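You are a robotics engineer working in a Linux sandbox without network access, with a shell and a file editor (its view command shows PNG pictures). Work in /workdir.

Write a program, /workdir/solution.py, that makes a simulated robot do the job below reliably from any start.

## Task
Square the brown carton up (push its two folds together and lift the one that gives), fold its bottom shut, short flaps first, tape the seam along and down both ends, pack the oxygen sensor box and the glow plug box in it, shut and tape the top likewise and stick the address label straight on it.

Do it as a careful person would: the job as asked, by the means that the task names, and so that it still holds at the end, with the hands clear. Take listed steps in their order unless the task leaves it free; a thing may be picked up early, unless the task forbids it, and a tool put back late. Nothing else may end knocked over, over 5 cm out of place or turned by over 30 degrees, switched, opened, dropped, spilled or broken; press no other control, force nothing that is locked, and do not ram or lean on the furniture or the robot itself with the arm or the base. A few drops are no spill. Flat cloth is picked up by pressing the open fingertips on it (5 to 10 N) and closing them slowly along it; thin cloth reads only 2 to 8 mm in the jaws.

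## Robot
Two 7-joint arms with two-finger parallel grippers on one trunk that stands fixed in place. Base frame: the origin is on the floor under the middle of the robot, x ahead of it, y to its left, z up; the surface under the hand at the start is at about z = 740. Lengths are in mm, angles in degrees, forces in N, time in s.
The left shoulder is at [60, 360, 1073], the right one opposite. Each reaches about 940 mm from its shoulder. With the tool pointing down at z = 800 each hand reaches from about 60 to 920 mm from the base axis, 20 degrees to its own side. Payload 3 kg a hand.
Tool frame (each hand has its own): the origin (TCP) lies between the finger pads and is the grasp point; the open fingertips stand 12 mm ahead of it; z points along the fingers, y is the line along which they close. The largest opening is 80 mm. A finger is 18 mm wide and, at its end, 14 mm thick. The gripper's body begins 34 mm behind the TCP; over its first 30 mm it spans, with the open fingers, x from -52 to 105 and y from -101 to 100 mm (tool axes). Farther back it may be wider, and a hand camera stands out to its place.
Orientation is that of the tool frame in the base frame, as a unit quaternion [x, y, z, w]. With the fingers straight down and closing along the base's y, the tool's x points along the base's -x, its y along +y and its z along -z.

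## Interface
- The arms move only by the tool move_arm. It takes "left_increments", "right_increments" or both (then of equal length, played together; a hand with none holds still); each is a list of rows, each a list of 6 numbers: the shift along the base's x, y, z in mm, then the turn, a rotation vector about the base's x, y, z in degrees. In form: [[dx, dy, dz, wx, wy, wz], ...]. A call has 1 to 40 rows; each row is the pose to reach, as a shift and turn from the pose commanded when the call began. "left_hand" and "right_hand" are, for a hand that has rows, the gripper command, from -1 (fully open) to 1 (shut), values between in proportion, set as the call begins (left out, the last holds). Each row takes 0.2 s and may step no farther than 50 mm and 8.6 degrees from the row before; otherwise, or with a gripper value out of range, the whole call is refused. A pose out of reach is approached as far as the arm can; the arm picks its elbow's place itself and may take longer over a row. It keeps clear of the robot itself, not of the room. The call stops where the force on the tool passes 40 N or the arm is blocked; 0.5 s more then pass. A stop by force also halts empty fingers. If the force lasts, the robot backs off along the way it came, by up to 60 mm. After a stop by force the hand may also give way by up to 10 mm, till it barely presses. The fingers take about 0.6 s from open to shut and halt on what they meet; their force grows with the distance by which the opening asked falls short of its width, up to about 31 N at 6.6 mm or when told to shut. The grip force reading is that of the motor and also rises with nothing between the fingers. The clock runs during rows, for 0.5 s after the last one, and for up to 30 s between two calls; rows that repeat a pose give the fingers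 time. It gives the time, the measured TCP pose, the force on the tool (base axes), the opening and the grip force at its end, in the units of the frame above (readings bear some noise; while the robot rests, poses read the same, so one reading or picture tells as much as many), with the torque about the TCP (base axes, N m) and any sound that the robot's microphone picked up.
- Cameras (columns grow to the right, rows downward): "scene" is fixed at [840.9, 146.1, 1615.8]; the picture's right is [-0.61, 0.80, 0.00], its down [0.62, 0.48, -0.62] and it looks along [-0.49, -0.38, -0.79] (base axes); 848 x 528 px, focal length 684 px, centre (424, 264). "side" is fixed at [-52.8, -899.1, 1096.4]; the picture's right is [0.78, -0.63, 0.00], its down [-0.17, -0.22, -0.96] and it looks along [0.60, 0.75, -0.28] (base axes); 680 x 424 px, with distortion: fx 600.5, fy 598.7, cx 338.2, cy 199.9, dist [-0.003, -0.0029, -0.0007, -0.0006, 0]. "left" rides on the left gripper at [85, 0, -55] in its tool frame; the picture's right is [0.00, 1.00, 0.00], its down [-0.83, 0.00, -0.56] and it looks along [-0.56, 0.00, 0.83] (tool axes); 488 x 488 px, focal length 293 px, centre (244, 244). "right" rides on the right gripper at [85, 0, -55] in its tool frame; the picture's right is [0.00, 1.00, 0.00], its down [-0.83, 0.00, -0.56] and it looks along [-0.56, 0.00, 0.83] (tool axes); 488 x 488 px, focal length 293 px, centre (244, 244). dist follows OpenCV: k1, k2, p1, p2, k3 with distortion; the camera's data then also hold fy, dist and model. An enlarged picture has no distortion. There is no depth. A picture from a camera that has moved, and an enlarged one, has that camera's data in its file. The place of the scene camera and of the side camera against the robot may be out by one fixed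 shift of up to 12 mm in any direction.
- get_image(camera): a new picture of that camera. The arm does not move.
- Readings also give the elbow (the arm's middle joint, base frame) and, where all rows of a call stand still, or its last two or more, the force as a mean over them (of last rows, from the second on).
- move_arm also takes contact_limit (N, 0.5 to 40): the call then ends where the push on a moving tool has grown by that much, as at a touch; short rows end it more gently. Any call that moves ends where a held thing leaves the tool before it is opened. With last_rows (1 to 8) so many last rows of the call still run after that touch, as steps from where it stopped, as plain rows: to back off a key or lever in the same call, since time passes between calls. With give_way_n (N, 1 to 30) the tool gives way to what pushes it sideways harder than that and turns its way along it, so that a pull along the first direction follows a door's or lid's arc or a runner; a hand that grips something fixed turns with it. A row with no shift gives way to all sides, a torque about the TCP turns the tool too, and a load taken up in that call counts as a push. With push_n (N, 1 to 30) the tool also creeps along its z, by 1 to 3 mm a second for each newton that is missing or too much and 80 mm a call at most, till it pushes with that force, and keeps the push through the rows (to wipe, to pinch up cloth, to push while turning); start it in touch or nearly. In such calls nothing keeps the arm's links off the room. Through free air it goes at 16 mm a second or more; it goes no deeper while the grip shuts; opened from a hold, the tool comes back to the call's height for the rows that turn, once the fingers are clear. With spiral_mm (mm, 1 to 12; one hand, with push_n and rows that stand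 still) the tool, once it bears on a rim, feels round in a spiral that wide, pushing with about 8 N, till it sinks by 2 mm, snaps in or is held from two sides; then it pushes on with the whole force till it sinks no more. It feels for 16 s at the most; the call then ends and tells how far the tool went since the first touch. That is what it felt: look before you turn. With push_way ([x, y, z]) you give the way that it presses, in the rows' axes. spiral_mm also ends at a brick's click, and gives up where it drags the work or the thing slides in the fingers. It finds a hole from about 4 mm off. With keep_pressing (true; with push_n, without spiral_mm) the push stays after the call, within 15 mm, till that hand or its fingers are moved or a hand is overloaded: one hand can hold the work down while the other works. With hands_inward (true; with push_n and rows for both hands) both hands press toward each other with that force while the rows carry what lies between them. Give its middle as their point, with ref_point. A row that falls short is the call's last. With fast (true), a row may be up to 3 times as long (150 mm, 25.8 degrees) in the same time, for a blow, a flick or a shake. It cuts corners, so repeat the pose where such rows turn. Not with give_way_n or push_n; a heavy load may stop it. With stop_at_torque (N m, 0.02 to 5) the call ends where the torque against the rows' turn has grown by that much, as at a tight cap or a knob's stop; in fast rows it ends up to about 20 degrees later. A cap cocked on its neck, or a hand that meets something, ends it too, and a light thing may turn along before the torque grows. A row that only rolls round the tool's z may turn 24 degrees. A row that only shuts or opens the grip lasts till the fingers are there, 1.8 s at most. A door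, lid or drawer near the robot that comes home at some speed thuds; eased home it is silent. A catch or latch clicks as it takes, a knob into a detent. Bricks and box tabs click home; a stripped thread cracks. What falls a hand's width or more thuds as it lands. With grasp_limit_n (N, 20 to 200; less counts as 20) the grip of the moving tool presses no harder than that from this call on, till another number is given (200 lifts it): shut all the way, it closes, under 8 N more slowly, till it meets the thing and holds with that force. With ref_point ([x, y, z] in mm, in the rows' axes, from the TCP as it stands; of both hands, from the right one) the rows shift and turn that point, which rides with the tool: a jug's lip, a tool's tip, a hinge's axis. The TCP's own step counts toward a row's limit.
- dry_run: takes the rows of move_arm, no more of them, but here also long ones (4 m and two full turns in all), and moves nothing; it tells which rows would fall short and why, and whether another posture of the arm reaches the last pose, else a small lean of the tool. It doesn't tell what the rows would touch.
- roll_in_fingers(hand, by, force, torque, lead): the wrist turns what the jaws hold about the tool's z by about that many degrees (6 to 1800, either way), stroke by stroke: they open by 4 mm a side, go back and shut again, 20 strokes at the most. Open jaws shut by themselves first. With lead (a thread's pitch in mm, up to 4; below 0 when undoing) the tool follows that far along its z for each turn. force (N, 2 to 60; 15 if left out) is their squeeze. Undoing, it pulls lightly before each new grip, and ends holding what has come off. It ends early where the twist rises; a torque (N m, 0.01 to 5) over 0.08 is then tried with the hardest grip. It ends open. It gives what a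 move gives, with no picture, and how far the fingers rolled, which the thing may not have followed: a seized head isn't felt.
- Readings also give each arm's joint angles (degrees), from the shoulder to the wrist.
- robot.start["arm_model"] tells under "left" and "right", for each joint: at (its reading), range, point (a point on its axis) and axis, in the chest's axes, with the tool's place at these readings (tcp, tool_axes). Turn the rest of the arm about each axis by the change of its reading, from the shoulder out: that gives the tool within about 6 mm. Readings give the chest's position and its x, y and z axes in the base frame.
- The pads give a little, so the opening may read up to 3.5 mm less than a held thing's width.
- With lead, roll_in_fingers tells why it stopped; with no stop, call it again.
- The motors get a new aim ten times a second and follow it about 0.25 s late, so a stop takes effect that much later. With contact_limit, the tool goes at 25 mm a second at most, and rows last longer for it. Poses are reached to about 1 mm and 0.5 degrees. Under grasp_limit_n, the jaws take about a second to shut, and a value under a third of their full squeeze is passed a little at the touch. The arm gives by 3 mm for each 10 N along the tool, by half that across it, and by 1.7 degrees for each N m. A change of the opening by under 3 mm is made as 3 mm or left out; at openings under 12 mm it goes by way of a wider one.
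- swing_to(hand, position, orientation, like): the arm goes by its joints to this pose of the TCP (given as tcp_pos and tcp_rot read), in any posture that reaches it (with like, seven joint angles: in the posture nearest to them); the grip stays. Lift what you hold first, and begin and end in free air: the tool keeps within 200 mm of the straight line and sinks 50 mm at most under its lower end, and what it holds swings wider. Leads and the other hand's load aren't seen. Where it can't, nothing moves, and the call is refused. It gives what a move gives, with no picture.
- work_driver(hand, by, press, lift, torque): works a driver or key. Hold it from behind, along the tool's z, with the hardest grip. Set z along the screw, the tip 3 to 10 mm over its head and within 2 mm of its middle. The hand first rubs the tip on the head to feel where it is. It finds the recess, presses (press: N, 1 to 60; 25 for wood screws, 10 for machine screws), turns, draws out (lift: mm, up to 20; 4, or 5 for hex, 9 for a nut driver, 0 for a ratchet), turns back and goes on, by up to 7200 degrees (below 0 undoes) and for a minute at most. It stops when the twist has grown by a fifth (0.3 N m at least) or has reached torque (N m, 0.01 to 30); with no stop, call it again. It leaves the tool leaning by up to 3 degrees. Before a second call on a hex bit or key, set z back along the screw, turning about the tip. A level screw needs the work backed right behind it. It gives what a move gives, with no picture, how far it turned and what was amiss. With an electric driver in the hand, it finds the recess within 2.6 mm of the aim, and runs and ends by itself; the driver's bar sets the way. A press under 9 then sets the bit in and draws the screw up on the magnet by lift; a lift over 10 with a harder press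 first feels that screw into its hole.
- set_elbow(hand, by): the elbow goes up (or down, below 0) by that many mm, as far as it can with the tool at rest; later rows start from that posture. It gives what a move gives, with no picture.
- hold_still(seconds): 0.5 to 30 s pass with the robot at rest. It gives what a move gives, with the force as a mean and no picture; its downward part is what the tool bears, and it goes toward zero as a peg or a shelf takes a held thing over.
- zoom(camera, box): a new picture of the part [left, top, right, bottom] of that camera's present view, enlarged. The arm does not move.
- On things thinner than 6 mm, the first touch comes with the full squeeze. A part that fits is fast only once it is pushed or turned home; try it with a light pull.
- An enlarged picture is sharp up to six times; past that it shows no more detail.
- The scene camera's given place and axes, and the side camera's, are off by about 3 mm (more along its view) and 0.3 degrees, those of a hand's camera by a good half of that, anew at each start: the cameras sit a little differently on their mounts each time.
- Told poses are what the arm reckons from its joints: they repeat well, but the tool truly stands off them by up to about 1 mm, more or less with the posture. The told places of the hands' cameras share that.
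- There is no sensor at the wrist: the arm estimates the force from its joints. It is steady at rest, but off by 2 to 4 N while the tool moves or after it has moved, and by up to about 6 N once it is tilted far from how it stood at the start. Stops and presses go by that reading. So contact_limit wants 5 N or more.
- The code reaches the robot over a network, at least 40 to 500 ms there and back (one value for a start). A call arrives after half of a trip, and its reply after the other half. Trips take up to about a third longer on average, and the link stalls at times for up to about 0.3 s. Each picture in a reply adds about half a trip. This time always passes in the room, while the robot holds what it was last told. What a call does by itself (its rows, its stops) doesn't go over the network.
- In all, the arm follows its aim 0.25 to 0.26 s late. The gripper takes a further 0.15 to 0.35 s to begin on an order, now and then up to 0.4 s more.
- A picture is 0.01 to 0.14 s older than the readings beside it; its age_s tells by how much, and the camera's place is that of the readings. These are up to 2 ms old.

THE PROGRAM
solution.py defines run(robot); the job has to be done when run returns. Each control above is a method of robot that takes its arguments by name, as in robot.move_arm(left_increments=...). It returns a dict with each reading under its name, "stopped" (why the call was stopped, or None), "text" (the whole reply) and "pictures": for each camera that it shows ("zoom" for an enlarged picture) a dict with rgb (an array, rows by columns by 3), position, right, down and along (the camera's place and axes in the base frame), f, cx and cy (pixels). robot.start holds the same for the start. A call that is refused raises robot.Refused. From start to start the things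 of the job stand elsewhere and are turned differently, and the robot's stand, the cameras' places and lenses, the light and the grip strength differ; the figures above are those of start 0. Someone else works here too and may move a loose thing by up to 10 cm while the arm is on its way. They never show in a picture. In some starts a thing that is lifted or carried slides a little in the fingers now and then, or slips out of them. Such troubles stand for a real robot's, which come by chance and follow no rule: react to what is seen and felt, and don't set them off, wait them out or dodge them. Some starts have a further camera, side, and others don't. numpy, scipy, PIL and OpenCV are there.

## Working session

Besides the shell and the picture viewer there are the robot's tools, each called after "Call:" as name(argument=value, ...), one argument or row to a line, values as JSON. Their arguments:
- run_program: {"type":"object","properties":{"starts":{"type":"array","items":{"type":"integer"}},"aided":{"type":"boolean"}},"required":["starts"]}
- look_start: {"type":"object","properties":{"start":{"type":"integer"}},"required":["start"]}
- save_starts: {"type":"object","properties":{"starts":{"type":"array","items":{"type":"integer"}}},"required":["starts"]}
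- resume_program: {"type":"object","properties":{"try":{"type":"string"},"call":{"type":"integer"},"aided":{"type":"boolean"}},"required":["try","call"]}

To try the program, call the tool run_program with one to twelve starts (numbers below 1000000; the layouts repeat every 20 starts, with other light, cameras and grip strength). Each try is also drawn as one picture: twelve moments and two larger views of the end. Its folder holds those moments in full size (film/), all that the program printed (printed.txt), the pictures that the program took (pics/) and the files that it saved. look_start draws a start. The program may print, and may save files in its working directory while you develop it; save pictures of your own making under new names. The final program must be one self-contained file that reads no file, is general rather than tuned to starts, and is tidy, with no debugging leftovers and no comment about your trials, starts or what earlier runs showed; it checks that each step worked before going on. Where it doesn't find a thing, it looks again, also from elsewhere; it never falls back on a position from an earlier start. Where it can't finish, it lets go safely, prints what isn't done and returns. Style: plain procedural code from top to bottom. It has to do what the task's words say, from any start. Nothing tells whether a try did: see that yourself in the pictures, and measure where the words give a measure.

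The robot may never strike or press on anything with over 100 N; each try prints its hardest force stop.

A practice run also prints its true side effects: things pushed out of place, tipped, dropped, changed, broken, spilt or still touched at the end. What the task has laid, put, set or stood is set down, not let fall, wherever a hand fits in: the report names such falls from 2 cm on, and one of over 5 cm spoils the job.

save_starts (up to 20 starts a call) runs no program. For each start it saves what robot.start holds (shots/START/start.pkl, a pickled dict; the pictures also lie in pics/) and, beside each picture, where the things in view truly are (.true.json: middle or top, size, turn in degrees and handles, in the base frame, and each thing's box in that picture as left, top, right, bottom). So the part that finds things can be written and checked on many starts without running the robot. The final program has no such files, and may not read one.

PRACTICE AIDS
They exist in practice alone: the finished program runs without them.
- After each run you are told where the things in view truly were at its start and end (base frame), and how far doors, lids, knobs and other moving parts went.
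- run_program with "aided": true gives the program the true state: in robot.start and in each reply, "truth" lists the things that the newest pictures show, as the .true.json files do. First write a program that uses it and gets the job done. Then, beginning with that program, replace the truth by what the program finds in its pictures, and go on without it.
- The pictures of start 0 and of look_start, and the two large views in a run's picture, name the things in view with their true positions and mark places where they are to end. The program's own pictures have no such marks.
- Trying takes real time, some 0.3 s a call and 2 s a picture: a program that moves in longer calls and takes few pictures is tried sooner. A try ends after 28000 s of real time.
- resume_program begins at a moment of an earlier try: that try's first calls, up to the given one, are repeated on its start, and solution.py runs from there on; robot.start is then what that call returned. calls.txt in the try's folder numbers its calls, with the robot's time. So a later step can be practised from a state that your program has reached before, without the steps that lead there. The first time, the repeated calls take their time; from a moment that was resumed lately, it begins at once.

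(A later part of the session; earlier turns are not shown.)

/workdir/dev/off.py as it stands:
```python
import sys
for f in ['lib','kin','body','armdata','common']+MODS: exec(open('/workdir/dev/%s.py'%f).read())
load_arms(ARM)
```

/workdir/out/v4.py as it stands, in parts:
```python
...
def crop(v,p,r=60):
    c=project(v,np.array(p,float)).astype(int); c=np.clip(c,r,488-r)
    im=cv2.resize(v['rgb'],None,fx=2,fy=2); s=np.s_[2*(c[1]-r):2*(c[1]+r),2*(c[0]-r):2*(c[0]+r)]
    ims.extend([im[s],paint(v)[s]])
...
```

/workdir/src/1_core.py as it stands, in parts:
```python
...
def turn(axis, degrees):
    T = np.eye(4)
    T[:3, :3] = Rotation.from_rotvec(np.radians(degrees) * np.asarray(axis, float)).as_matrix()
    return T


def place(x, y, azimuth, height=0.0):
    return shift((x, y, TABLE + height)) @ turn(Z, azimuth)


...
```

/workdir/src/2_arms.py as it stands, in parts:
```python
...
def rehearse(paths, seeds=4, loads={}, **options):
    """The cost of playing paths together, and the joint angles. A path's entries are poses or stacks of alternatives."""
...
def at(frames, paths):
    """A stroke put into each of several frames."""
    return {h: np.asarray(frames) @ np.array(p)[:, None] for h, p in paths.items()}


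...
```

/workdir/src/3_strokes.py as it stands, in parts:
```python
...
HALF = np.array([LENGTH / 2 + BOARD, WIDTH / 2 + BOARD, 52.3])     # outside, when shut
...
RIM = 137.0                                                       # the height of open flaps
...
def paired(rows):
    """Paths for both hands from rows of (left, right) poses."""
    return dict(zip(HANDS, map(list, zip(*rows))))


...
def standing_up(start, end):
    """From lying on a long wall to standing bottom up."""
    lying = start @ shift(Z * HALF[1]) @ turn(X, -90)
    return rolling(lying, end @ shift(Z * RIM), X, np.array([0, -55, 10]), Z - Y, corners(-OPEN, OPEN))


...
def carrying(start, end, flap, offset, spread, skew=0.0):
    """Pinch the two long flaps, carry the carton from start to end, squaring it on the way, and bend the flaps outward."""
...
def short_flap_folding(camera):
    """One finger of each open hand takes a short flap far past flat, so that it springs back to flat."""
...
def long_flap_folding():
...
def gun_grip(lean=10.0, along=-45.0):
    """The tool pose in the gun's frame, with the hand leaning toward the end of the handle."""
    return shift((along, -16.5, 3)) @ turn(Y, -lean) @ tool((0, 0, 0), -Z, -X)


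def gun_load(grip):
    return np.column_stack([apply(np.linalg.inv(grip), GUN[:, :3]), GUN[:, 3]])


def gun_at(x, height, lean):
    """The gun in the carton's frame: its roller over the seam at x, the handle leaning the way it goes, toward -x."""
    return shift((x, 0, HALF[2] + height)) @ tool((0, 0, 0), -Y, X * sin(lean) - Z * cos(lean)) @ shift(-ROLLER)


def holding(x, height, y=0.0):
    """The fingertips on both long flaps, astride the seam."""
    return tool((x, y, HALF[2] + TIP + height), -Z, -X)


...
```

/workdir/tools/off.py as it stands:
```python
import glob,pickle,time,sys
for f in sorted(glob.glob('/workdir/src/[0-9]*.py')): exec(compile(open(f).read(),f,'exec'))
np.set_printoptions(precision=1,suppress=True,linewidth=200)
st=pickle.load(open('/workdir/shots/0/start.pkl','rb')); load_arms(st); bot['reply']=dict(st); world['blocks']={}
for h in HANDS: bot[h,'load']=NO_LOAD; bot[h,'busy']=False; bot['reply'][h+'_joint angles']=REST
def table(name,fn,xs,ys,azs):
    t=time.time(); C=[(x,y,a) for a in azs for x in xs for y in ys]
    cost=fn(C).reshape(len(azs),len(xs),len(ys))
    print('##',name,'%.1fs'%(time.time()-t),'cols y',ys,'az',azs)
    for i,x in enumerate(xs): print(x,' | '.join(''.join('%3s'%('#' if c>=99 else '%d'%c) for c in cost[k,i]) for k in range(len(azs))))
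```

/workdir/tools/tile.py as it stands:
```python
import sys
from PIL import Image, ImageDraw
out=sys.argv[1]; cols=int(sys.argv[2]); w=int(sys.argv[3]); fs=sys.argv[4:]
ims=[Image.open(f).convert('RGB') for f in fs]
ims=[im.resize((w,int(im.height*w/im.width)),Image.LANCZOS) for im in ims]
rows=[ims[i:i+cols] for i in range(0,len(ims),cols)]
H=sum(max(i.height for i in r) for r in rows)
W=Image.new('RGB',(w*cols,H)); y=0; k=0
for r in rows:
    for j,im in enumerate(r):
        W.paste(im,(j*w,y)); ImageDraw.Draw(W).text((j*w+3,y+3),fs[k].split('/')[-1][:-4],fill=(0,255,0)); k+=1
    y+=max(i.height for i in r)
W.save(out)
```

```bash
cd /workdir
python3 - <<'E'
from PIL import Image
im=Image.open('/workdir/runs/065_start5/film.png'); print(im.size); im.crop((0,600,1280,1000)).save('/workdir/out/a.png')
E
cat > out/o21.py <<'E'
exec(open('/workdir/tools/off.py').read())
def tap(grip,l0,l1):
    rows = [((-95, 110), (170, 100, 15)), ((-95, 0), (155, 20, l0/2)), ((-95, 0), (147, -52, l0)), ((-95, 0), (128, -52, l0)),
            ((-95, 0), (130, 15, l0)),((-95, 0), (116, 15, 0)), ((-95, 0), (30, 9, 0)), ((-95, 30, 130), (30, 9, 0)), ((-20, 30, 220), (30, 9, 0)),((80, 30, 220), (-118, 9, 10)),
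            ((80, 30, 220), (-122, 16, l1)), ((80, 0), (-122, 16, l1)),((80, 0), (-141, 0, l1)), ((80, 0), (-128, -52, l1)), ((80, 0), (-165, -60, 30)),
            ((80, 110), (-175, 60, 30))]
    return paired([(holding(*hold), gun_at(*gun) @ grip) for hold, gun in rows])
xs,ys=(440,500,560,620,680),(-330,-260,-190,-120)
for b,u in ((10,-45),(35,-63)):
  g=gun_grip(b,u)
  for l0,l1 in ((-10,62),(-10,72),(-45,62)):
    for H in (RIM,HALF[2]):
      table('b%d l%d,%d H%d'%(b,l0,l1,H),lambda C:rehearse(at([place(*c,H) for c in C],tap(g,l0,l1)),loads={'right':gun_load(g)})[0],xs,ys,(-10,0,10,20,30,40,50))
E
python3 out/o21.py
```

```text
(1280, 1000)
## b10 l-10,62 H137 0.8s cols y (-330, -260, -190, -120) az (-10, 0, 10, 20, 30, 40, 50)
440   #  #  #  # |   #  #  #  # |   #  #  #  # |   # 68  #  # |   #  3 40  # |   #  8  3  8 |   # 38 22 25
500   #  #  #  # |   #  #  #  # |   #  #  #  # |   # 35 17  # |   # 22  4  4 |   # 48 42 17 |   #  # 96 83
560   #  #  #  # |   #  #  #  # |   #  #  #  # |   #  #  0  3 |   #  # 29  # |   #  #  #  # |   #  #  #  #
620   #  #  #  # |   #  #  #  # |   #  #  #  # |   #  #  #  # |   #  #  #  # |   #  #  #  # |   #  #  #  #
680   #  #  #  # |   #  #  #  # |   #  #  #  # |   #  #  #  # |   #  #  #  # |   #  #  #  # |   #  #  #  #
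## b10 l-10,62 H52 0.6s cols y (-330, -260, -190, -120) az (-10, 0, 10, 20, 30, 40, 50)
440   #  #  #  # |   #  #  #  # |   #  #  #  # |  53 58  #  # |   4  3 32 55 |   #  1  1  5 |   # 15 10  5
500   #  #  #  # |   #  #  #  # |   #  #  #  # |   #  6 11  # |   #  0  0  0 |   #  9 11  8 |   # 26 36 57
560   #  #  #  # |   #  #  #  # |   #  # 11  # |   #  #  0  1 |   #  # 47  # |   #  #  #  # |   #  #  #  #
620   #  #  # 95 |   #  #  #  8 |   #  #  #  # |   #  #  #  # |   #  #  #  # |   #  #  #  # |   #  #  #  #
680   #  #  #  # |   #  #  #  # |   #  #  #  # |   #  #  #  # |   #  #  #  # |   #  #  #  # |   #  #  #  #
## b10 l-10,72 H137 0.6s cols y (-330, -260, -190, -120) az (-10, 0, 10, 20, 30, 40, 50)
440   #  #  #  # |   #  #  #  # |   #  #  #  # |   # 78  #  # |   #  4 55  # |   #  8  3 19 |   # 38 22 25
500   #  #  #  # |   #  #  #  # |   #  #  #  # |   # 47 56  # |   # 22  7 11 |   # 48 42 17 |   #  # 96 83
560   #  #  #  # |   #  #  #  # |   #  #  #  # |   #  #  3  6 |   #  # 29  # |   #  #  #  # |   #  #  #  #
620   #  #  #  # |   #  #  #  # |   #  #  #  # |   #  #  #  # |   #  #  #  # |   #  #  #  # |   #  #  #  #
680   #  #  #  # |   #  #  #  # |   #  #  #  # |   #  #  #  # |   #  #  #  # |   #  #  #  # |   #  #  #  #
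## b10 l-10,72 H52 0.6s cols y (-330, -260, -190, -120) az (-10, 0, 10, 20, 30, 40, 50)
440   #  #  #  # |   #  #  #  # |   #  #  #  # |  54 79  #  # |   4  4 63 81 |   #  1  1 22 |   # 15 10  5
500   #  #  #  # |   #  #  #  # |   #  #  #  # |   # 23 35  # |   #  0  5  4 |   #  9 11  8 |   # 26 36 57
560   #  #  #  # |   #  #  #  # |   #  # 51  # |   #  #  0  2 |   #  # 47  # |   #  #  #  # |   #  #  #  #
620   #  #  #  # |   #  #  # 17 |   #  #  #  # |   #  #  #  # |   #  #  #  # |   #  #  #  # |   #  #  #  #
680   #  #  #  # |   #  #  #  # |   #  #  #  # |   #  #  #  # |   #  #  #  # |   #  #  #  # |   #  #  #  #
## b10 l-45,62 H137 0.6s cols y (-330, -260, -190, -120) az (-10, 0, 10, 20, 30, 40, 50)
440   #  #  #  # |   #  #  #  # |   #  #  #  # |   #  #  #  # |   #  #  #  # |   #  #  #  # |   #  #  #  #
500   #  #  #  # |   #  #  #  # |   #  #  #  # |   #  #  #  # |   #  #  #  # |   #  #  #  # |   #  #  #  #
560   #  #  #  # |   #  #  #  # |   #  #  #  # |   #  #  #  # |   #  #  #  # |   #  #  #  # |   #  #  #  #
620   #  #  #  # |   #  #  #  # |   #  #  #  # |   #  #  #  # |   #  #  #  # |   #  #  #  # |   #  #  #  #
680   #  #  #  # |   #  #  #  # |   #  #  #  # |   #  #  #  # |   #  #  #  # |   #  #  #  # |   #  #  #  #
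## b10 l-45,62 H52 0.6s cols y (-330, -260, -190, -120) az (-10, 0, 10, 20, 30, 40, 50)
440   #  #  #  # |   #  #  #  # |   #  #  #  # |   #  #  #  # |   #  #  #  # |   #  #  #  # |   #  #  #  #
500   #  #  #  # |   #  #  #  # |   #  #  #  # |   #  #  #  # |   #  #  #  # |   #  #  #  # |   #  #  #  #
560   #  #  #  # |   #  #  #  # |   #  #  #  # |   #  #  #  # |   #  #  #  # |   #  #  #  # |   #  #  #  #
620   #  #  #  # |   #  #  #  # |   #  #  #  # |   #  #  #  # |   #  #  #  # |   #  #  #  # |   #  #  #  #
680   #  #  #  # |   #  #  #  # |   #  #  #  # |   #  #  #  # |   #  #  #  # |   #  #  #  # |   #  #  #  #
## b35 l-10,62 H137 0.6s cols y (-330, -260, -190, -120) az (-10, 0, 10, 20, 30, 40, 50)
440   #  #  #  # |   #  #  #  # |   #  #  #  # |   #  #  #  # |   #  8  #  # |   #  1  2  # |   # 21 15  8
500   #  #  #  # |   #  #  #  # |   #  #  #  # |   #  #  #  # |   #  0 16  # |   #  1  4 17 |   # 94 22  #
560   #  #  #  # |   #  #  #  # |   #  #  #  # |   #  #  #  # |   #  #  #  # |   #  #  #  # |   #  #  #  #
620   #  #  #  # |   #  #  #  # |   #  #  #  # |   #  #  #  # |   #  #  #  # |   #  #  #  # |   #  #  #  #
680   #  #  #  # |   #  #  #  # |   #  #  #  # |   #  #  #  # |   #  #  #  # |   #  #  #  # |   #  #  #  #
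## b35 l-10,62 H52 0.6s cols y (-330, -260, -190, -120) az (-10, 0, 10, 20, 30, 40, 50)
440   #  #  #  # |   #  #  #  # |   #  #  #  # |  57  #  #  # |   4  7  #  # |   #  1  3  # |   # 18 12  7
500   #  #  #  # |   #  #  #  # |   #  #  #  # |   #  #  #  # |   #  0 17  # |   #  1  1  3 |   #  8  2  5
560   #  #  #  # |   #  #  #  # |   #  #  #  # |   #  #  #  # |   #  #  #  # |   #  #  #  # |   #  #  #  #
620   #  #  #  # |   #  #  #  # |   #  #  #  # |   #  #  #  # |   #  #  #  # |   #  #  #  # |   #  #  #  #
680   #  #  #  # |   #  #  #  # |   #  #  #  # |   #  #  #  # |   #  #  #  # |   #  #  #  # |   #  #  #  #
## b35 l-10,72 H137 0.5s cols y (-330, -260, -190, -120) az (-10, 0, 10, 20, 30, 40, 50)
440   #  #  #  # |   #  #  #  # |   #  #  #  # |   #  #  #  # |   # 14  #  # |   #  1  5  # |   # 21 15  8
500   #  #  #  # |   #  #  #  # |   #  #  #  # |   #  #  #  # |   #  0 32  # |   #  1  4 19 |   # 94 22  #
560   #  #  #  # |   #  #  #  # |   #  #  #  # |   #  #  #  # |   #  #  #  # |   #  #  #  # |   #  #  #  #
620   #  #  #  # |   #  #  #  # |   #  #  #  # |   #  #  #  # |   #  #  #  # |   #  #  #  # |   #  #  #  #
680   #  #  #  # |   #  #  #  # |   #  #  #  # |   #  #  #  # |   #  #  #  # |   #  #  #  # |   #  #  #  #
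## b35 l-10,72 H52 0.6s cols y (-330, -260, -190, -120) az (-10, 0, 10, 20, 30, 40, 50)
440   #  #  #  # |   #  #  #  # |   #  #  #  # |  58  #  #  # |   4  8  #  # |   #  1  3  # |   # 18 12  7
500   #  #  #  # |   #  #  #  # |   #  #  #  # |   #  #  #  # |   #  0 31  # |   #  1  2  3 |   #  8  2  5
560   #  #  #  # |   #  #  #  # |   #  #  #  # |   #  #  #  # |   #  #  #  # |   #  #  #  # |   #  #  #  #
620   #  #  #  # |   #  #  #  # |   #  #  #  # |   #  #  #  # |   #  #  #  # |   #  #  #  # |   #  #  #  #
680   #  #  #  # |   #  #  #  # |   #  #  #  # |   #  #  #  # |   #  #  #  # |   #  #  #  # |   #  #  #  #
## b35 l-45,62 H137 0.5s cols y (-330, -260, -190, -120) az (-10, 0, 10, 20, 30, 40, 50)
440   #  #  #  # |   #  #  #  # |   #  #  #  # |   #  #  #  # |   #  #  #  # |   #  #  #  # |   #  #  #  #
500   #  #  #  # |   #  #  #  # |   #  #  #  # |   #  #  #  # |   #  #  #  # |   #  #  #  # |   #  #  #  #
560   #  #  #  # |   #  #  #  # |   #  #  #  # |   #  #  #  # |   #  #  #  # |   #  #  #  # |   #  #  #  #
620   #  #  #  # |   #  #  #  # |   #  #  #  # |   #  #  #  # |   #  #  #  # |   #  #  #  # |   #  #  #  #
680   #  #  #  # |   #  #  #  # |   #  #  #  # |   #  #  #  # |   #  #  #  # |   #  #  #  # |   #  #  #  #
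## b35 l-45,62 H52 0.5s cols y (-330, -260, -190, -120) az (-10, 0, 10, 20, 30, 40, 50)
440   #  #  #  # |   #  #  #  # |   #  #  #  # |   #  #  #  # |   #  #  #  # |   #  #  #  # |   #  #  #  #
500   #  #  #  # |   #  #  #  # |   #  #  #  # |   #  #  #  # |   #  #  #  # |   #  #  #  # |   #  #  #  #
560   #  #  #  # |   #  #  #  # |   #  #  #  # |   #  #  #  # |   #  #  #  # |   #  #  #  # |   #  #  #  #
620   #  #  #  # |   #  #  #  # |   #  #  #  # |   #  #  #  # |   #  #  #  # |   #  #  #  # |   #  #  #  #
680   #  #  #  # |   #  #  #  # |   #  #  #  # |   #  #  #  # |   #  #  #  # |   #  #  #  # |   #  #  #  #
```

View /workdir/out/a.png

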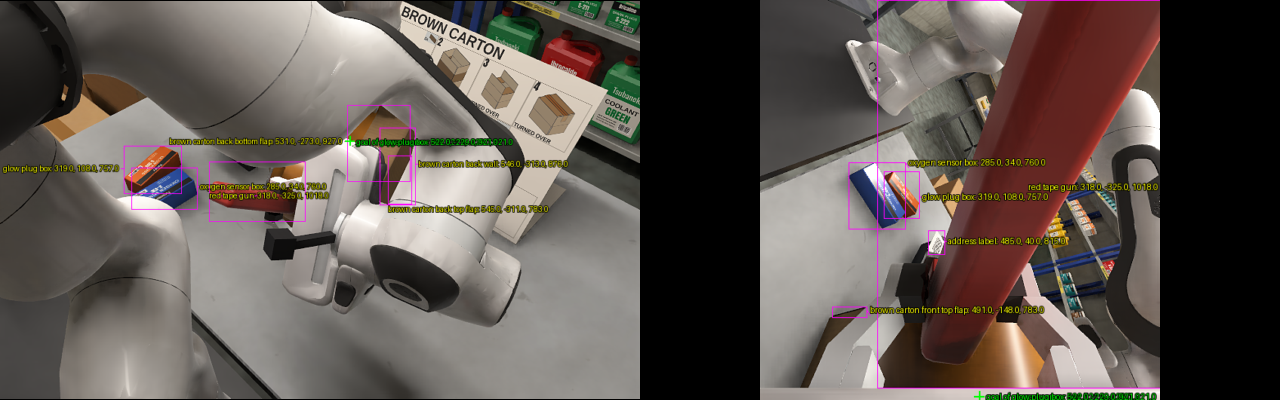

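```bash
cd /workdir && python3 tools/layouts.py | cut -c1-200; cat > out/o21.py <<'E'
exec(open('/workdir/tools/off.py').read())
def tap(grip,l0,l1):
    rows = [(155, 30, 0), (147, -52, l0), (128, -52, l0),(130, 15, l0),(30, 9, 0),(-118, 9, 10),
            (-122, 16, l1), (-141, 0, l1), (-128, -52, l1), (-165, -60, l1-15)]
    return {'right':[gun_at(*gun) @ grip for gun in rows]}
xs,ys=(440,500,560,620,680,740),(-330,-260,-190,-120)
for b,u in ((35,-63),):
  g=gun_grip(b,u)
  for l0,l1 in ((-10,62),):
    for H in (RIM,HALF[2]):
     for azs in ((-150,-135,-120,-105,-90,-75,-60),(-45,-30,-15,0,15,30,45,60,75)):
      table('b%d l%d,%d H%d'%(b,l0,l1,H),lambda C:rehearse(at([place(*c,H) for c in C],tap(g,l0,l1)),loads={'right':gun_load(g)},seeds=12)[0],xs,ys,azs)
E
python3 out/o21.py
```

```text
0 ('oxy', [353, -21], 133) ('glo', [326, 179], -155) ('lab', [511, 40], -90) ('red', [384, -636], 10) ('lea', [769, -300], -90) ('car', [370, -300], -90)
1 ('oxy', [401, 19], 117) ('glo', [454, 201], 45) ('lab', [613, 49], -65) ('car', [445, -310], -86)
2 ('oxy', [352, -4], 86) ('glo', [427, 153], -64) ('lab', [568, -49], -74) ('car', [383, -302], -80)
3 ('oxy', [421, 2], 171) ('glo', [388, 141], 60) ('lab', [611, 90], -90) ('red', [484, -586], 10)
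4 ('oxy', [310, 40], -2) ('glo', [283, 150], -118) ('lab', [511, 90], -90) ('red', [384, -586], 10) ('lea', [769, -250], -90) ('car', [370, -250], -90)
5 ('oxy', [285, 34], 179) ('glo', [319, 108], -166) ('lab', [511, 40], -90) ('lea', [769, -300], -90) ('car', [436, -266], -97)
6 ('oxy', [438, 59], 5) ('glo', [372, 191], -42) ('lab', [527, 213], -104) ('red', [463, -541], 14) ('car', [419, -246], -76)
7 ('oxy', [257, 59], 92) ('glo', [378, 84], 116) ('lab', [511, -10], -90) ('car', [370, -350], -90)
8 ('oxy', [307, 109], -113) ('glo', [407, 259], 89) ('lab', [513, 202], -87) ('lea', [725, -158], -93) ('car', [463, -244], -98)
9 ('oxy', [407, 32], 18) ('glo', [496, 181], 22) ('lab', [676, 27], -98) ('red', [506, -531], 11)
10 ('oxy', [509, 26], -41) ('glo', [555, 184], -22) ('lab', [722, -32], -112)
11 ('oxy', [412, 158], -156) ('glo', [393, 301], -35) ('lab', [613, 185], -69) ('lea', [860, -107], -93) ('car', [551, -160], -74)
12 ('oxy', [313, -8], -40) ('glo', [445, 140], -141) ('lab', [573, -26], -73)
13 ('oxy', [311, 43], -88) ('glo', [403, 194], 64) ('lab', [541, 161], -99) ('car', [375, -264], -91)
14 ('oxy', [654, 48], -149) ('glo', [631, 187], -78) ('red', [743, -581], 12) ('car', [636, -290], -78)
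15 ('oxy', [447, 225], -96) ('glo', [320, 209], 68) ('lab', [607, 130], -62) ('lea', [779, -188], -93) ('car', [422, -206], -112)
16 ('oxy', [357, 129], -177) ('glo', [296, 239], 77) ('lab', [511, 140], -90) ('red', [384, -536], 10) ('lea', [769, -200], -90) ('car', [428, -186], -85)
17 ('oxy', [486, 51], 7) ('glo', [563, 215], -93) ('lab', [721, 110], -75) ('car', [560, -225], -64)
18 ('oxy', [374, 71], -9) ('glo', [391, 190], -175) ('lab', [596, 75], -101) ('lea', [830, -202], -87) ('car', [447, -216], -70)
19 ('oxy', [317, -47], 95) ('glo', [367, 128], -38) ('lab', [547, 11], -66) ('lea', [797, -480], -86)
## b35 l-10,62 H137 0.6s cols y (-330, -260, -190, -120) az (-150, -135, -120, -105, -90, -75, -60)
440   #  #  #  # |   #  #  #  # |   #  #  #  # |  40  #  #  # |   5  9 19 23 |   7  3  2 35 |   #  5  0  0
500   #  #  #  # |   #  #  #  # |   #  #  #  # |   5  5 13  4 |   0  0  4  1 |   0  0  0  2 |  60  5  0  2
560   #  #  #  # |   #  #  #  # |   0  0  #  # |   2  2  0  # |   3  1  4  5 |   2  2  5 10 |   1 10  4  7
620   #  #  #  # |   #  #  #  # |   0  #  #  # |   8  8  0  # |   9 13 12 88 |   7 10 17 92 |   1 14 14  #
680   #  #  #  # |   #  #  #  # |   #  #  #  # |  42  #  #  # |  29  # 29  # |   #  #  1 10 |  66  #  #  #
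740   #  #  #  # |   #  #  #  # |   #  #  #  # |   #  #  #  # |   # 67 12  # |   #  #  0  0 |  98  0  0  0
## b35 l-10,62 H137 0.6s cols y (-330, -260, -190, -120) az (-45, -30, -15, 0, 15, 30, 45, 60, 75)
440   #  #  3  0 |   #  #  #  6 |   #  #  #  # |   #  #  #  # |  42  #  #  # |   0  6  #  # |   0  0  0  5 |   0  0  0  0 |   0  0  0  0
500   #  2  1  6 |   #  #  3  1 |   #  #  # 38 |   #  #  #  # |  17  #  #  # |   0  0 16  # |   0  0  2  8 |   0  0  4  # |   0  0  3  #
560   5  1  1  1 |   #  #  3  2 |   #  #  #  # |   #  #  #  # |   6  #  #  # |   #  #  #  # |   #  #  #  # |   #  #  #  # |   #  #  #  #
620  95  9  5  # |   #  #  #  # |   #  #  #  # |   #  #  #  # |   #  #  #  # |   #  #  #  # |   #  #  #  # |   #  #  #  # |   #  #  #  #
680   #  #  #  # |   #  #  #  # |   #  #  #  # |   #  #  #  # |   #  #  #  # |   #  #  #  # |   #  #  #  # |   #  #  #  # |   #  #  #  #
740   #  #  # 90 |   #  #  #  # |   #  #  #  # |   #  #  #  # |   #  #  #  # |   #  #  #  # |   #  #  #  # |   #  #  #  # |   #  #  #  #
## b35 l-10,62 H52 0.5s cols y (-330, -260, -190, -120) az (-150, -135, -120, -105, -90, -75, -60)
440   #  #  #  # |   #  #  #  # |   #  #  #  # |   # 18  #  # |   4  3  3  0 |  43 70  1 37 |  11 28 14 15
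500   #  #  #  # |   #  #  #  # |   6  #  #  # |   0  0  2  2 |  10  0  0  0 |  15 17 24  2 |   1  2 30 47
560   #  #  #  # |   #  #  #  # |   0  0  #  # |   1  0  0  # |  70  8  7 10 |   8 38 65 93 |  82 48 33 29
620   #  #  #  # |   #  #  #  # |   0  #  #  # |  29 81  3  # |   2 91  1  # |   #  1 56 66 |   #  # 11 11
680   #  #  #  # |   #  #  #  # |   #  #  #  # |   #  #  #  # |  37 68 90  0 |   # 10 21 17 |   #  #  # 12
740   #  #  #  # |   #  #  #  # |   #  #  #  # |  12  #  #  # |  18  0  2  # |  26  7  7  0 |   #  # 62  4
## b35 l-10,62 H52 0.6s cols y (-330, -260, -190, -120) az (-45, -30, -15, 0, 15, 30, 45, 60, 75)
440   # 58  4 14 |   #  #  #  1 |   #  #  #  # |   #  #  #  # |   #  #  #  # |   0  7  #  # |   0  0  0  6 |   0  0  0  0 |   0  0  0  0
500   #  3  2  4 |   #  #  #  # |   #  #  #  # |   #  #  #  # |  19  #  #  # |   0  0 16  # |   0  0  0  2 |   0  0  0 65 |   0  0  0  #
560   #  # 86  # |   #  #  #  # |   #  #  #  # |   #  #  #  # |   3  #  #  # |   5  5 66  # |   #  #  #  # |  58  #  #  # |   0  #  #  #
620   #  #  #  # |   #  #  #  # |   #  #  #  # |   #  #  #  # |   #  #  #  # |   #  #  #  # |   #  #  #  # |   #  #  #  # |   #  #  #  #
680   #  #  #  # |   #  #  #  # |   #  #  #  # |   #  #  #  # |   #  #  #  # |   #  #  #  # |   #  #  #  # |   #  #  #  # |   #  #  #  #
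740   #  #  #  # |   #  #  #  # |   #  #  #  # |   #  #  #  # |   #  #  #  # |   #  #  #  # |   #  #  #  # |   #  #  #  # |   #  #  #  #
```

```bash
cd /workdir && cat > out/o22.py <<'E'
exec(open('/workdir/tools/off.py').read())
xs,ys=(440,500,560,620,680),(-330,-260,-190,-120)
azs=(-105,-90,-75,-60,-45,-30)
def T(name,paths,H,**k): table(name+' H%d'%H,lambda C:rehearse(at([place(*c,H) for c in C],paths),**k)[0],xs,ys,azs)
flip=lambda p:{h:[turn(Z,180)@x for x in p[h]] for h in p}
T('long',long_flap_folding(),RIM)
T('pinch+spread',carrying(np.eye(4),np.eye(4),1,-80,True),RIM)
T('short',flip(short_flap_folding(1)),RIM)
T('short-',flip(short_flap_folding(-1)),HALF[2])
T('standup',flip(standing_up(np.eye(4),np.eye(4))),0)
E
python3 out/o22.py
```

```text
## long H137 0.6s cols y (-330, -260, -190, -120) az (-105, -90, -75, -60, -45, -30)
440   #  #  # 17 |   #  #  #  0 |   #  # 10  1 |   #  #  #  4 |   #  #  #  5 |   5  7  6  2
500   #  #  #  # |   #  #  #  # |   #  #  #  0 |   #  # 94  0 |   #  #  0  0 |   #  0  0  0
560   #  #  #  # |   #  #  #  # |   #  #  #  # |   #  #  #  # |   #  #  #  0 |   #  #  0  0
620   #  #  #  # |   #  #  #  # |   #  #  #  # |   #  #  #  # |   #  #  #  # |   #  #  #  0
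680   #  #  #  # |   #  #  #  # |   #  #  #  # |   #  #  #  # |   #  #  #  # |   #  #  #  #
## pinch+spread H137 0.4s cols y (-330, -260, -190, -120) az (-105, -90, -75, -60, -45, -30)
440   #  #  #  0 |   #  #  6  1 |   #  # 73  2 |   #  #  #  4 |   5  8  8  3 |   0  1  2  1
500   #  #  #  # |   #  #  #  0 |   #  # 65  0 |   #  #  1  0 |   #  0  0  0 |  68  0  0  0
560   #  #  #  # |   #  #  #  # |   #  #  # 84 |   #  #  #  0 |   #  #  0  0 |   #  0  0  0
620   #  #  #  # |   #  #  #  # |   #  #  #  # |   #  #  #  # |   #  #  #  0 |   #  # 24  0
680   #  #  #  # |   #  #  #  # |   #  #  #  # |   #  #  #  # |   #  #  #  # |   #  #  #  #
## short H137 0.7s cols y (-330, -260, -190, -120) az (-105, -90, -75, -60, -45, -30)
440   0  0  0  0 |   0  0  0  0 |   0  0  0  0 |   2  0  0  0 |  17  5  0  0 |   #  # 78  5
500   #  0  0  0 |   0  0  0  0 |   0  0  0  0 |   1  0  0  0 |  17  3  0  0 |   # 61 12  1
560   # 54  0  0 |   #  0  0  0 |   0  0  0  0 |   0  0  0  0 |   6  1  0  0 |  55 18  3  0
620   #  # 84  0 |   #  #  0  0 |   #  0  0  0 |   #  0  0  0 |  97  0  0  0 |   #  9  1 82
680   #  #  #  # |   #  #  #  0 |   #  #  0  0 |   #  #  0  0 |   #  #  #  # |   #  #  #  #
## short- H52 0.5s cols y (-330, -260, -190, -120) az (-105, -90, -75, -60, -45, -30)
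440   3  6  9  7 |   2  0  0  0 |   #  7  0  0 |   #  # 89  1 |   #  #  #  # |  59  #  #  #
500   0  0  0  0 |   1  0  0  0 |   #  6  0  0 |   #  #  #  2 |   #  #  #  # |  65  #  #  #
560   0  0  0  0 |   0  0  0  0 |   #  4  0  0 |   #  # 77  3 |   #  #  #  # |  79  #  #  #
620   #  0  0  0 |   0  0  0  0 |  52  3  0  0 |   #  # 44  3 |   #  #  #  # |   # 95  #  #
680   # 96  0  0 |   #  0  0  0 |   #  1  0  0 |   #  # 16  2 |   #  #  #  # |   #  #  #  #
## standup H0 0.5s cols y (-330, -260, -190, -120) az (-105, -90, -75, -60, -45, -30)
440   0  0  0  1 |   0  0  0  0 |   0  0  0  0 |   #  #  # 13 |   8  #  #  # |   #  0  0  0
500   0  0  0  0 |   0  0  0  0 |   0  0  0  0 |   #  #  9  0 |   #  #  #  # |   #  #  #  #
560   0  0  0  0 |   0  0  0  0 |   0  0  0  0 |   # 11  1  0 |   #  #  #  # |   #  #  #  #
620   #  1  0  0 |   0  0  0  0 |   #  0  0  0 |   #  #  #  # |   #  #  #  # |   #  #  #  #
680   #  #  #  5 |   1  0  0  0 |   #  #  #  5 |   #  #  #  # |   #  #  #  # |   #  #  #  #
```

```bash
cd /workdir && ls runs/041*/ runs/039*/ | grep png; python3 tools/tile.py out/a.png 3 430 $(ls runs/041*/*.png runs/039*/*.png | grep -v film)
```

```text
film.png
v01_top.png
v02_top.png
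film.png
v01_end.png
v02_off.png
v03_off.png
```

View /workdir/out/a.png

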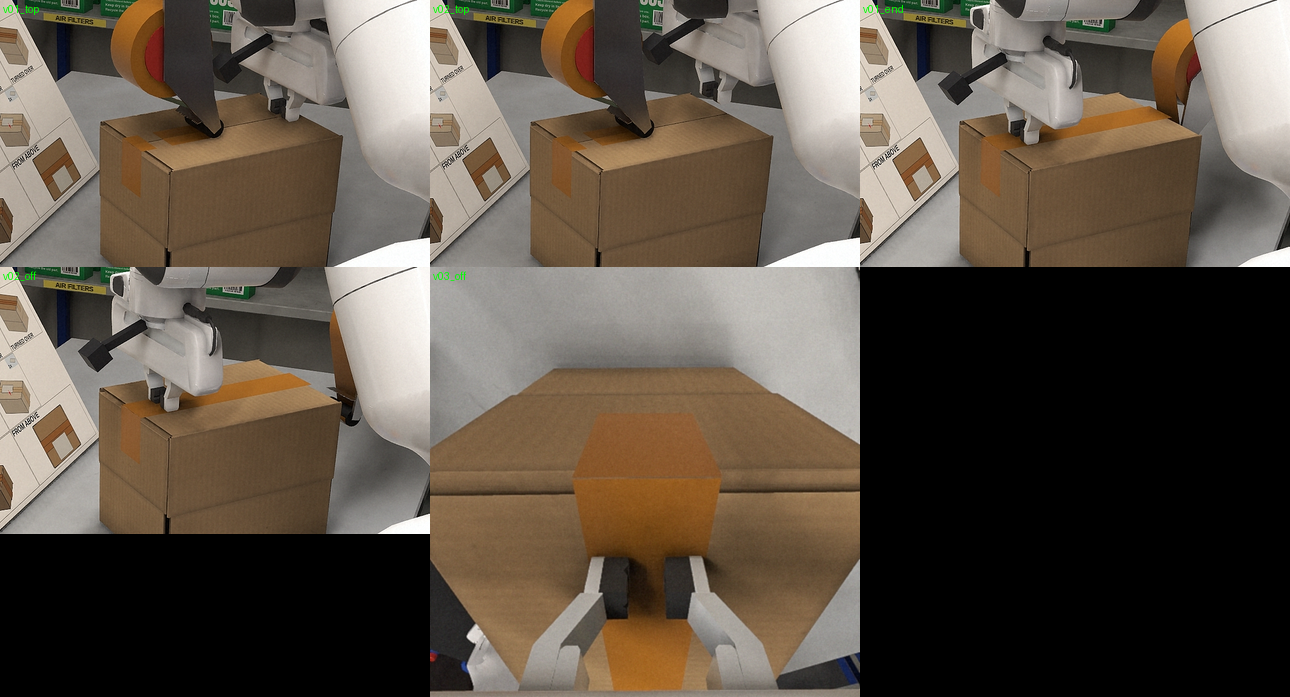

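```bash
cd /workdir; wc -l src/*.py; cat src/1_core.py
```

```text
  161 src/1_core.py
  220 src/2_arms.py
  233 src/3_strokes.py
  328 src/4_vision.py
  293 src/5_steps.py
 1235 total
"""Erect, tape, pack, shut and label a carton with two arms.

Poses are 4 x 4 matrices in the base frame (mm). Each two-handed stroke is laid out in the
carton's own frame; a model of the arms then picks the place on the table where it fits.
"""
import itertools

import cv2
import numpy as np
from scipy.optimize import minimize
from scipy.spatial.transform import Rotation

X, Y, Z = np.eye(3)
HANDS = ('left', 'right')
SIDE = {'left': 1, 'right': -1}
TABLE = 740.0
GIVE = 0.28       # mm by which an arm yields to each newton

bot = {}      # the robot, its last reply, the poses commanded and the sounds heard
world = {}    # where things were last seen


class Trouble(Exception):
    """A step did not go as it should."""


# ------------------------------------------------------------------ geometry
def sin(degrees):
    return np.sin(np.radians(degrees))


def cos(degrees):
    return np.cos(np.radians(degrees))


def unit(v):
    return np.asarray(v, float) / np.linalg.norm(v)


def shift(v):
    T = np.eye(4)
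    T[:3, 3] = v
    return T


def turn(axis, degrees):
    T = np.eye(4)
    T[:3, :3] = Rotation.from_rotvec(np.radians(degrees) * np.asarray(axis, float)).as_matrix()
    return T


def place(x, y, azimuth, height=0.0):
    return shift((x, y, TABLE + height)) @ turn(Z, azimuth)


def tool(at, fingers, camera):
    """The tool pose at a point, with the fingers one way and the camera's side toward another."""
    T = shift(at)
    T[:3, 2] = unit(fingers)
    T[:3, 1] = unit(np.cross(fingers, camera))
    T[:3, 0] = np.cross(T[:3, 1], T[:3, 2])
    return T


def raised(T, by):
    return shift(Z * by) @ T


def azimuth(T):
    return np.degrees(np.arctan2(T[..., 1, 0], T[..., 0, 0]))


def apply(T, points):
    return points @ np.swapaxes(T[..., :3, :3], -1, -2) + T[..., None, :3, 3]


def twist(a, b):
    """The turn from pose a to pose b, as a rotation vector in degrees."""
    return np.degrees(Rotation.from_matrix(b[..., :3, :3] @ np.swapaxes(a[..., :3, :3], -1, -2)).as_rotvec())


def blend(a, b, part):
    T = np.array(a)
    T[..., :3, :3] = Rotation.from_rotvec(np.radians(twist(a, b)) * part).as_matrix() @ a[..., :3, :3]
    T[..., :3, 3] += (b[..., :3, 3] - a[..., :3, 3]) * part
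    return T


def filled(path, step, swivel):
    """The path with poses put in between; each of its entries is a stack of poses."""
    rows = [path[0]]
    for a, b in zip(path, path[1:]):
        way = np.linalg.norm(b[..., :3, 3] - a[..., :3, 3], axis=-1).max()
        count = int(np.ceil(max(1, way / step, np.linalg.norm(twist(a, b), axis=-1).max() / swivel)))
        rows += [blend(a, b, k / count) for k in range(1, count + 1)]
    return rows


# ------------------------------------------------------------------ moving
def call(control, **arguments):
    reply = getattr(bot['robot'], control)(**arguments)
    if 'left_tcp_pos' in reply:
        bot['reply'] = reply
    for line in reply.get('text', '').splitlines():
        if line.startswith('heard:'):
            bot['heard'] += line[6:].replace(',', ' ').split()
    return reply


def reading(hand, name):
    return np.array(bot['reply'][hand + '_' + name], float)


def measured(hand):
    T = shift(reading(hand, 'tcp_pos'))
    T[:3, :3] = Rotation.from_quat(reading(hand, 'tcp_rot')).as_matrix()
    return T


def move(paths, speed=50.0, swivel=25.0, opening=None, **options):
    """Take the hands through their poses together, at no more than speed mm/s and swivel degrees/s."""
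    hands = list(paths)
    keys = np.stack([[bot[h], *np.reshape(paths[h], (-1, 4, 4))] for h in hands], axis=1)
    rows = filled(keys, speed / 5, swivel / 5)[1:]
    size = min(40, int(850 / swivel))
    for first in range(0, len(rows), size):
        part = np.array(rows[first:first + size])
        for i, h in enumerate(hands):
            options[h + '_increments'] = np.hstack([part[:, i, :3, 3] - bot[h][:3, 3], twist(bot[h], part[:, i])]).round(3).tolist()
            if opening is not None:
                options[h + '_hand'] = 1 - opening / 40
        reply = call('move_arm', **options)
        short = 'out of reach' in reply['text']
        for i, h in enumerate(hands):
            bot[h] = measured(h) if reply['stopped'] or short or 'push_n' in options else part[-1, i]
            if 'push_n' in options and not reply['stopped']:
                bot[h][:3, 3] += np.array(options.get('push_way', bot[h][:3, 2])) * options['push_n'] * GIVE
        if reply['stopped'] and 'as much as was asked' in reply['stopped']:
            return True
        if reply['stopped'] or short:
            raise Trouble(reply['stopped'] or 'a pose was out of reach')
    return False


def stroke(frame, paths, rows=slice(None), **options):
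    """Play some of the poses of a stroke that is laid out in a frame."""
    return move({h: frame @ np.array(p)[rows] for h, p in paths.items()}, **options)


def feel_way(frame, paths, rows, limit=12, **options):
    """Play poses where nothing should be in the way."""
    if stroke(frame, paths, rows, contact_limit=limit, **options):
        raise Trouble('a hand met something in its way')


def nudge(hands, way, **options):
    return move({h: shift(way) @ bot[h] for h in hands}, **options)


def jaws(hands, opening, **options):
    move({h: [bot[h]] * 4 for h in hands}, opening=opening, **options)
```

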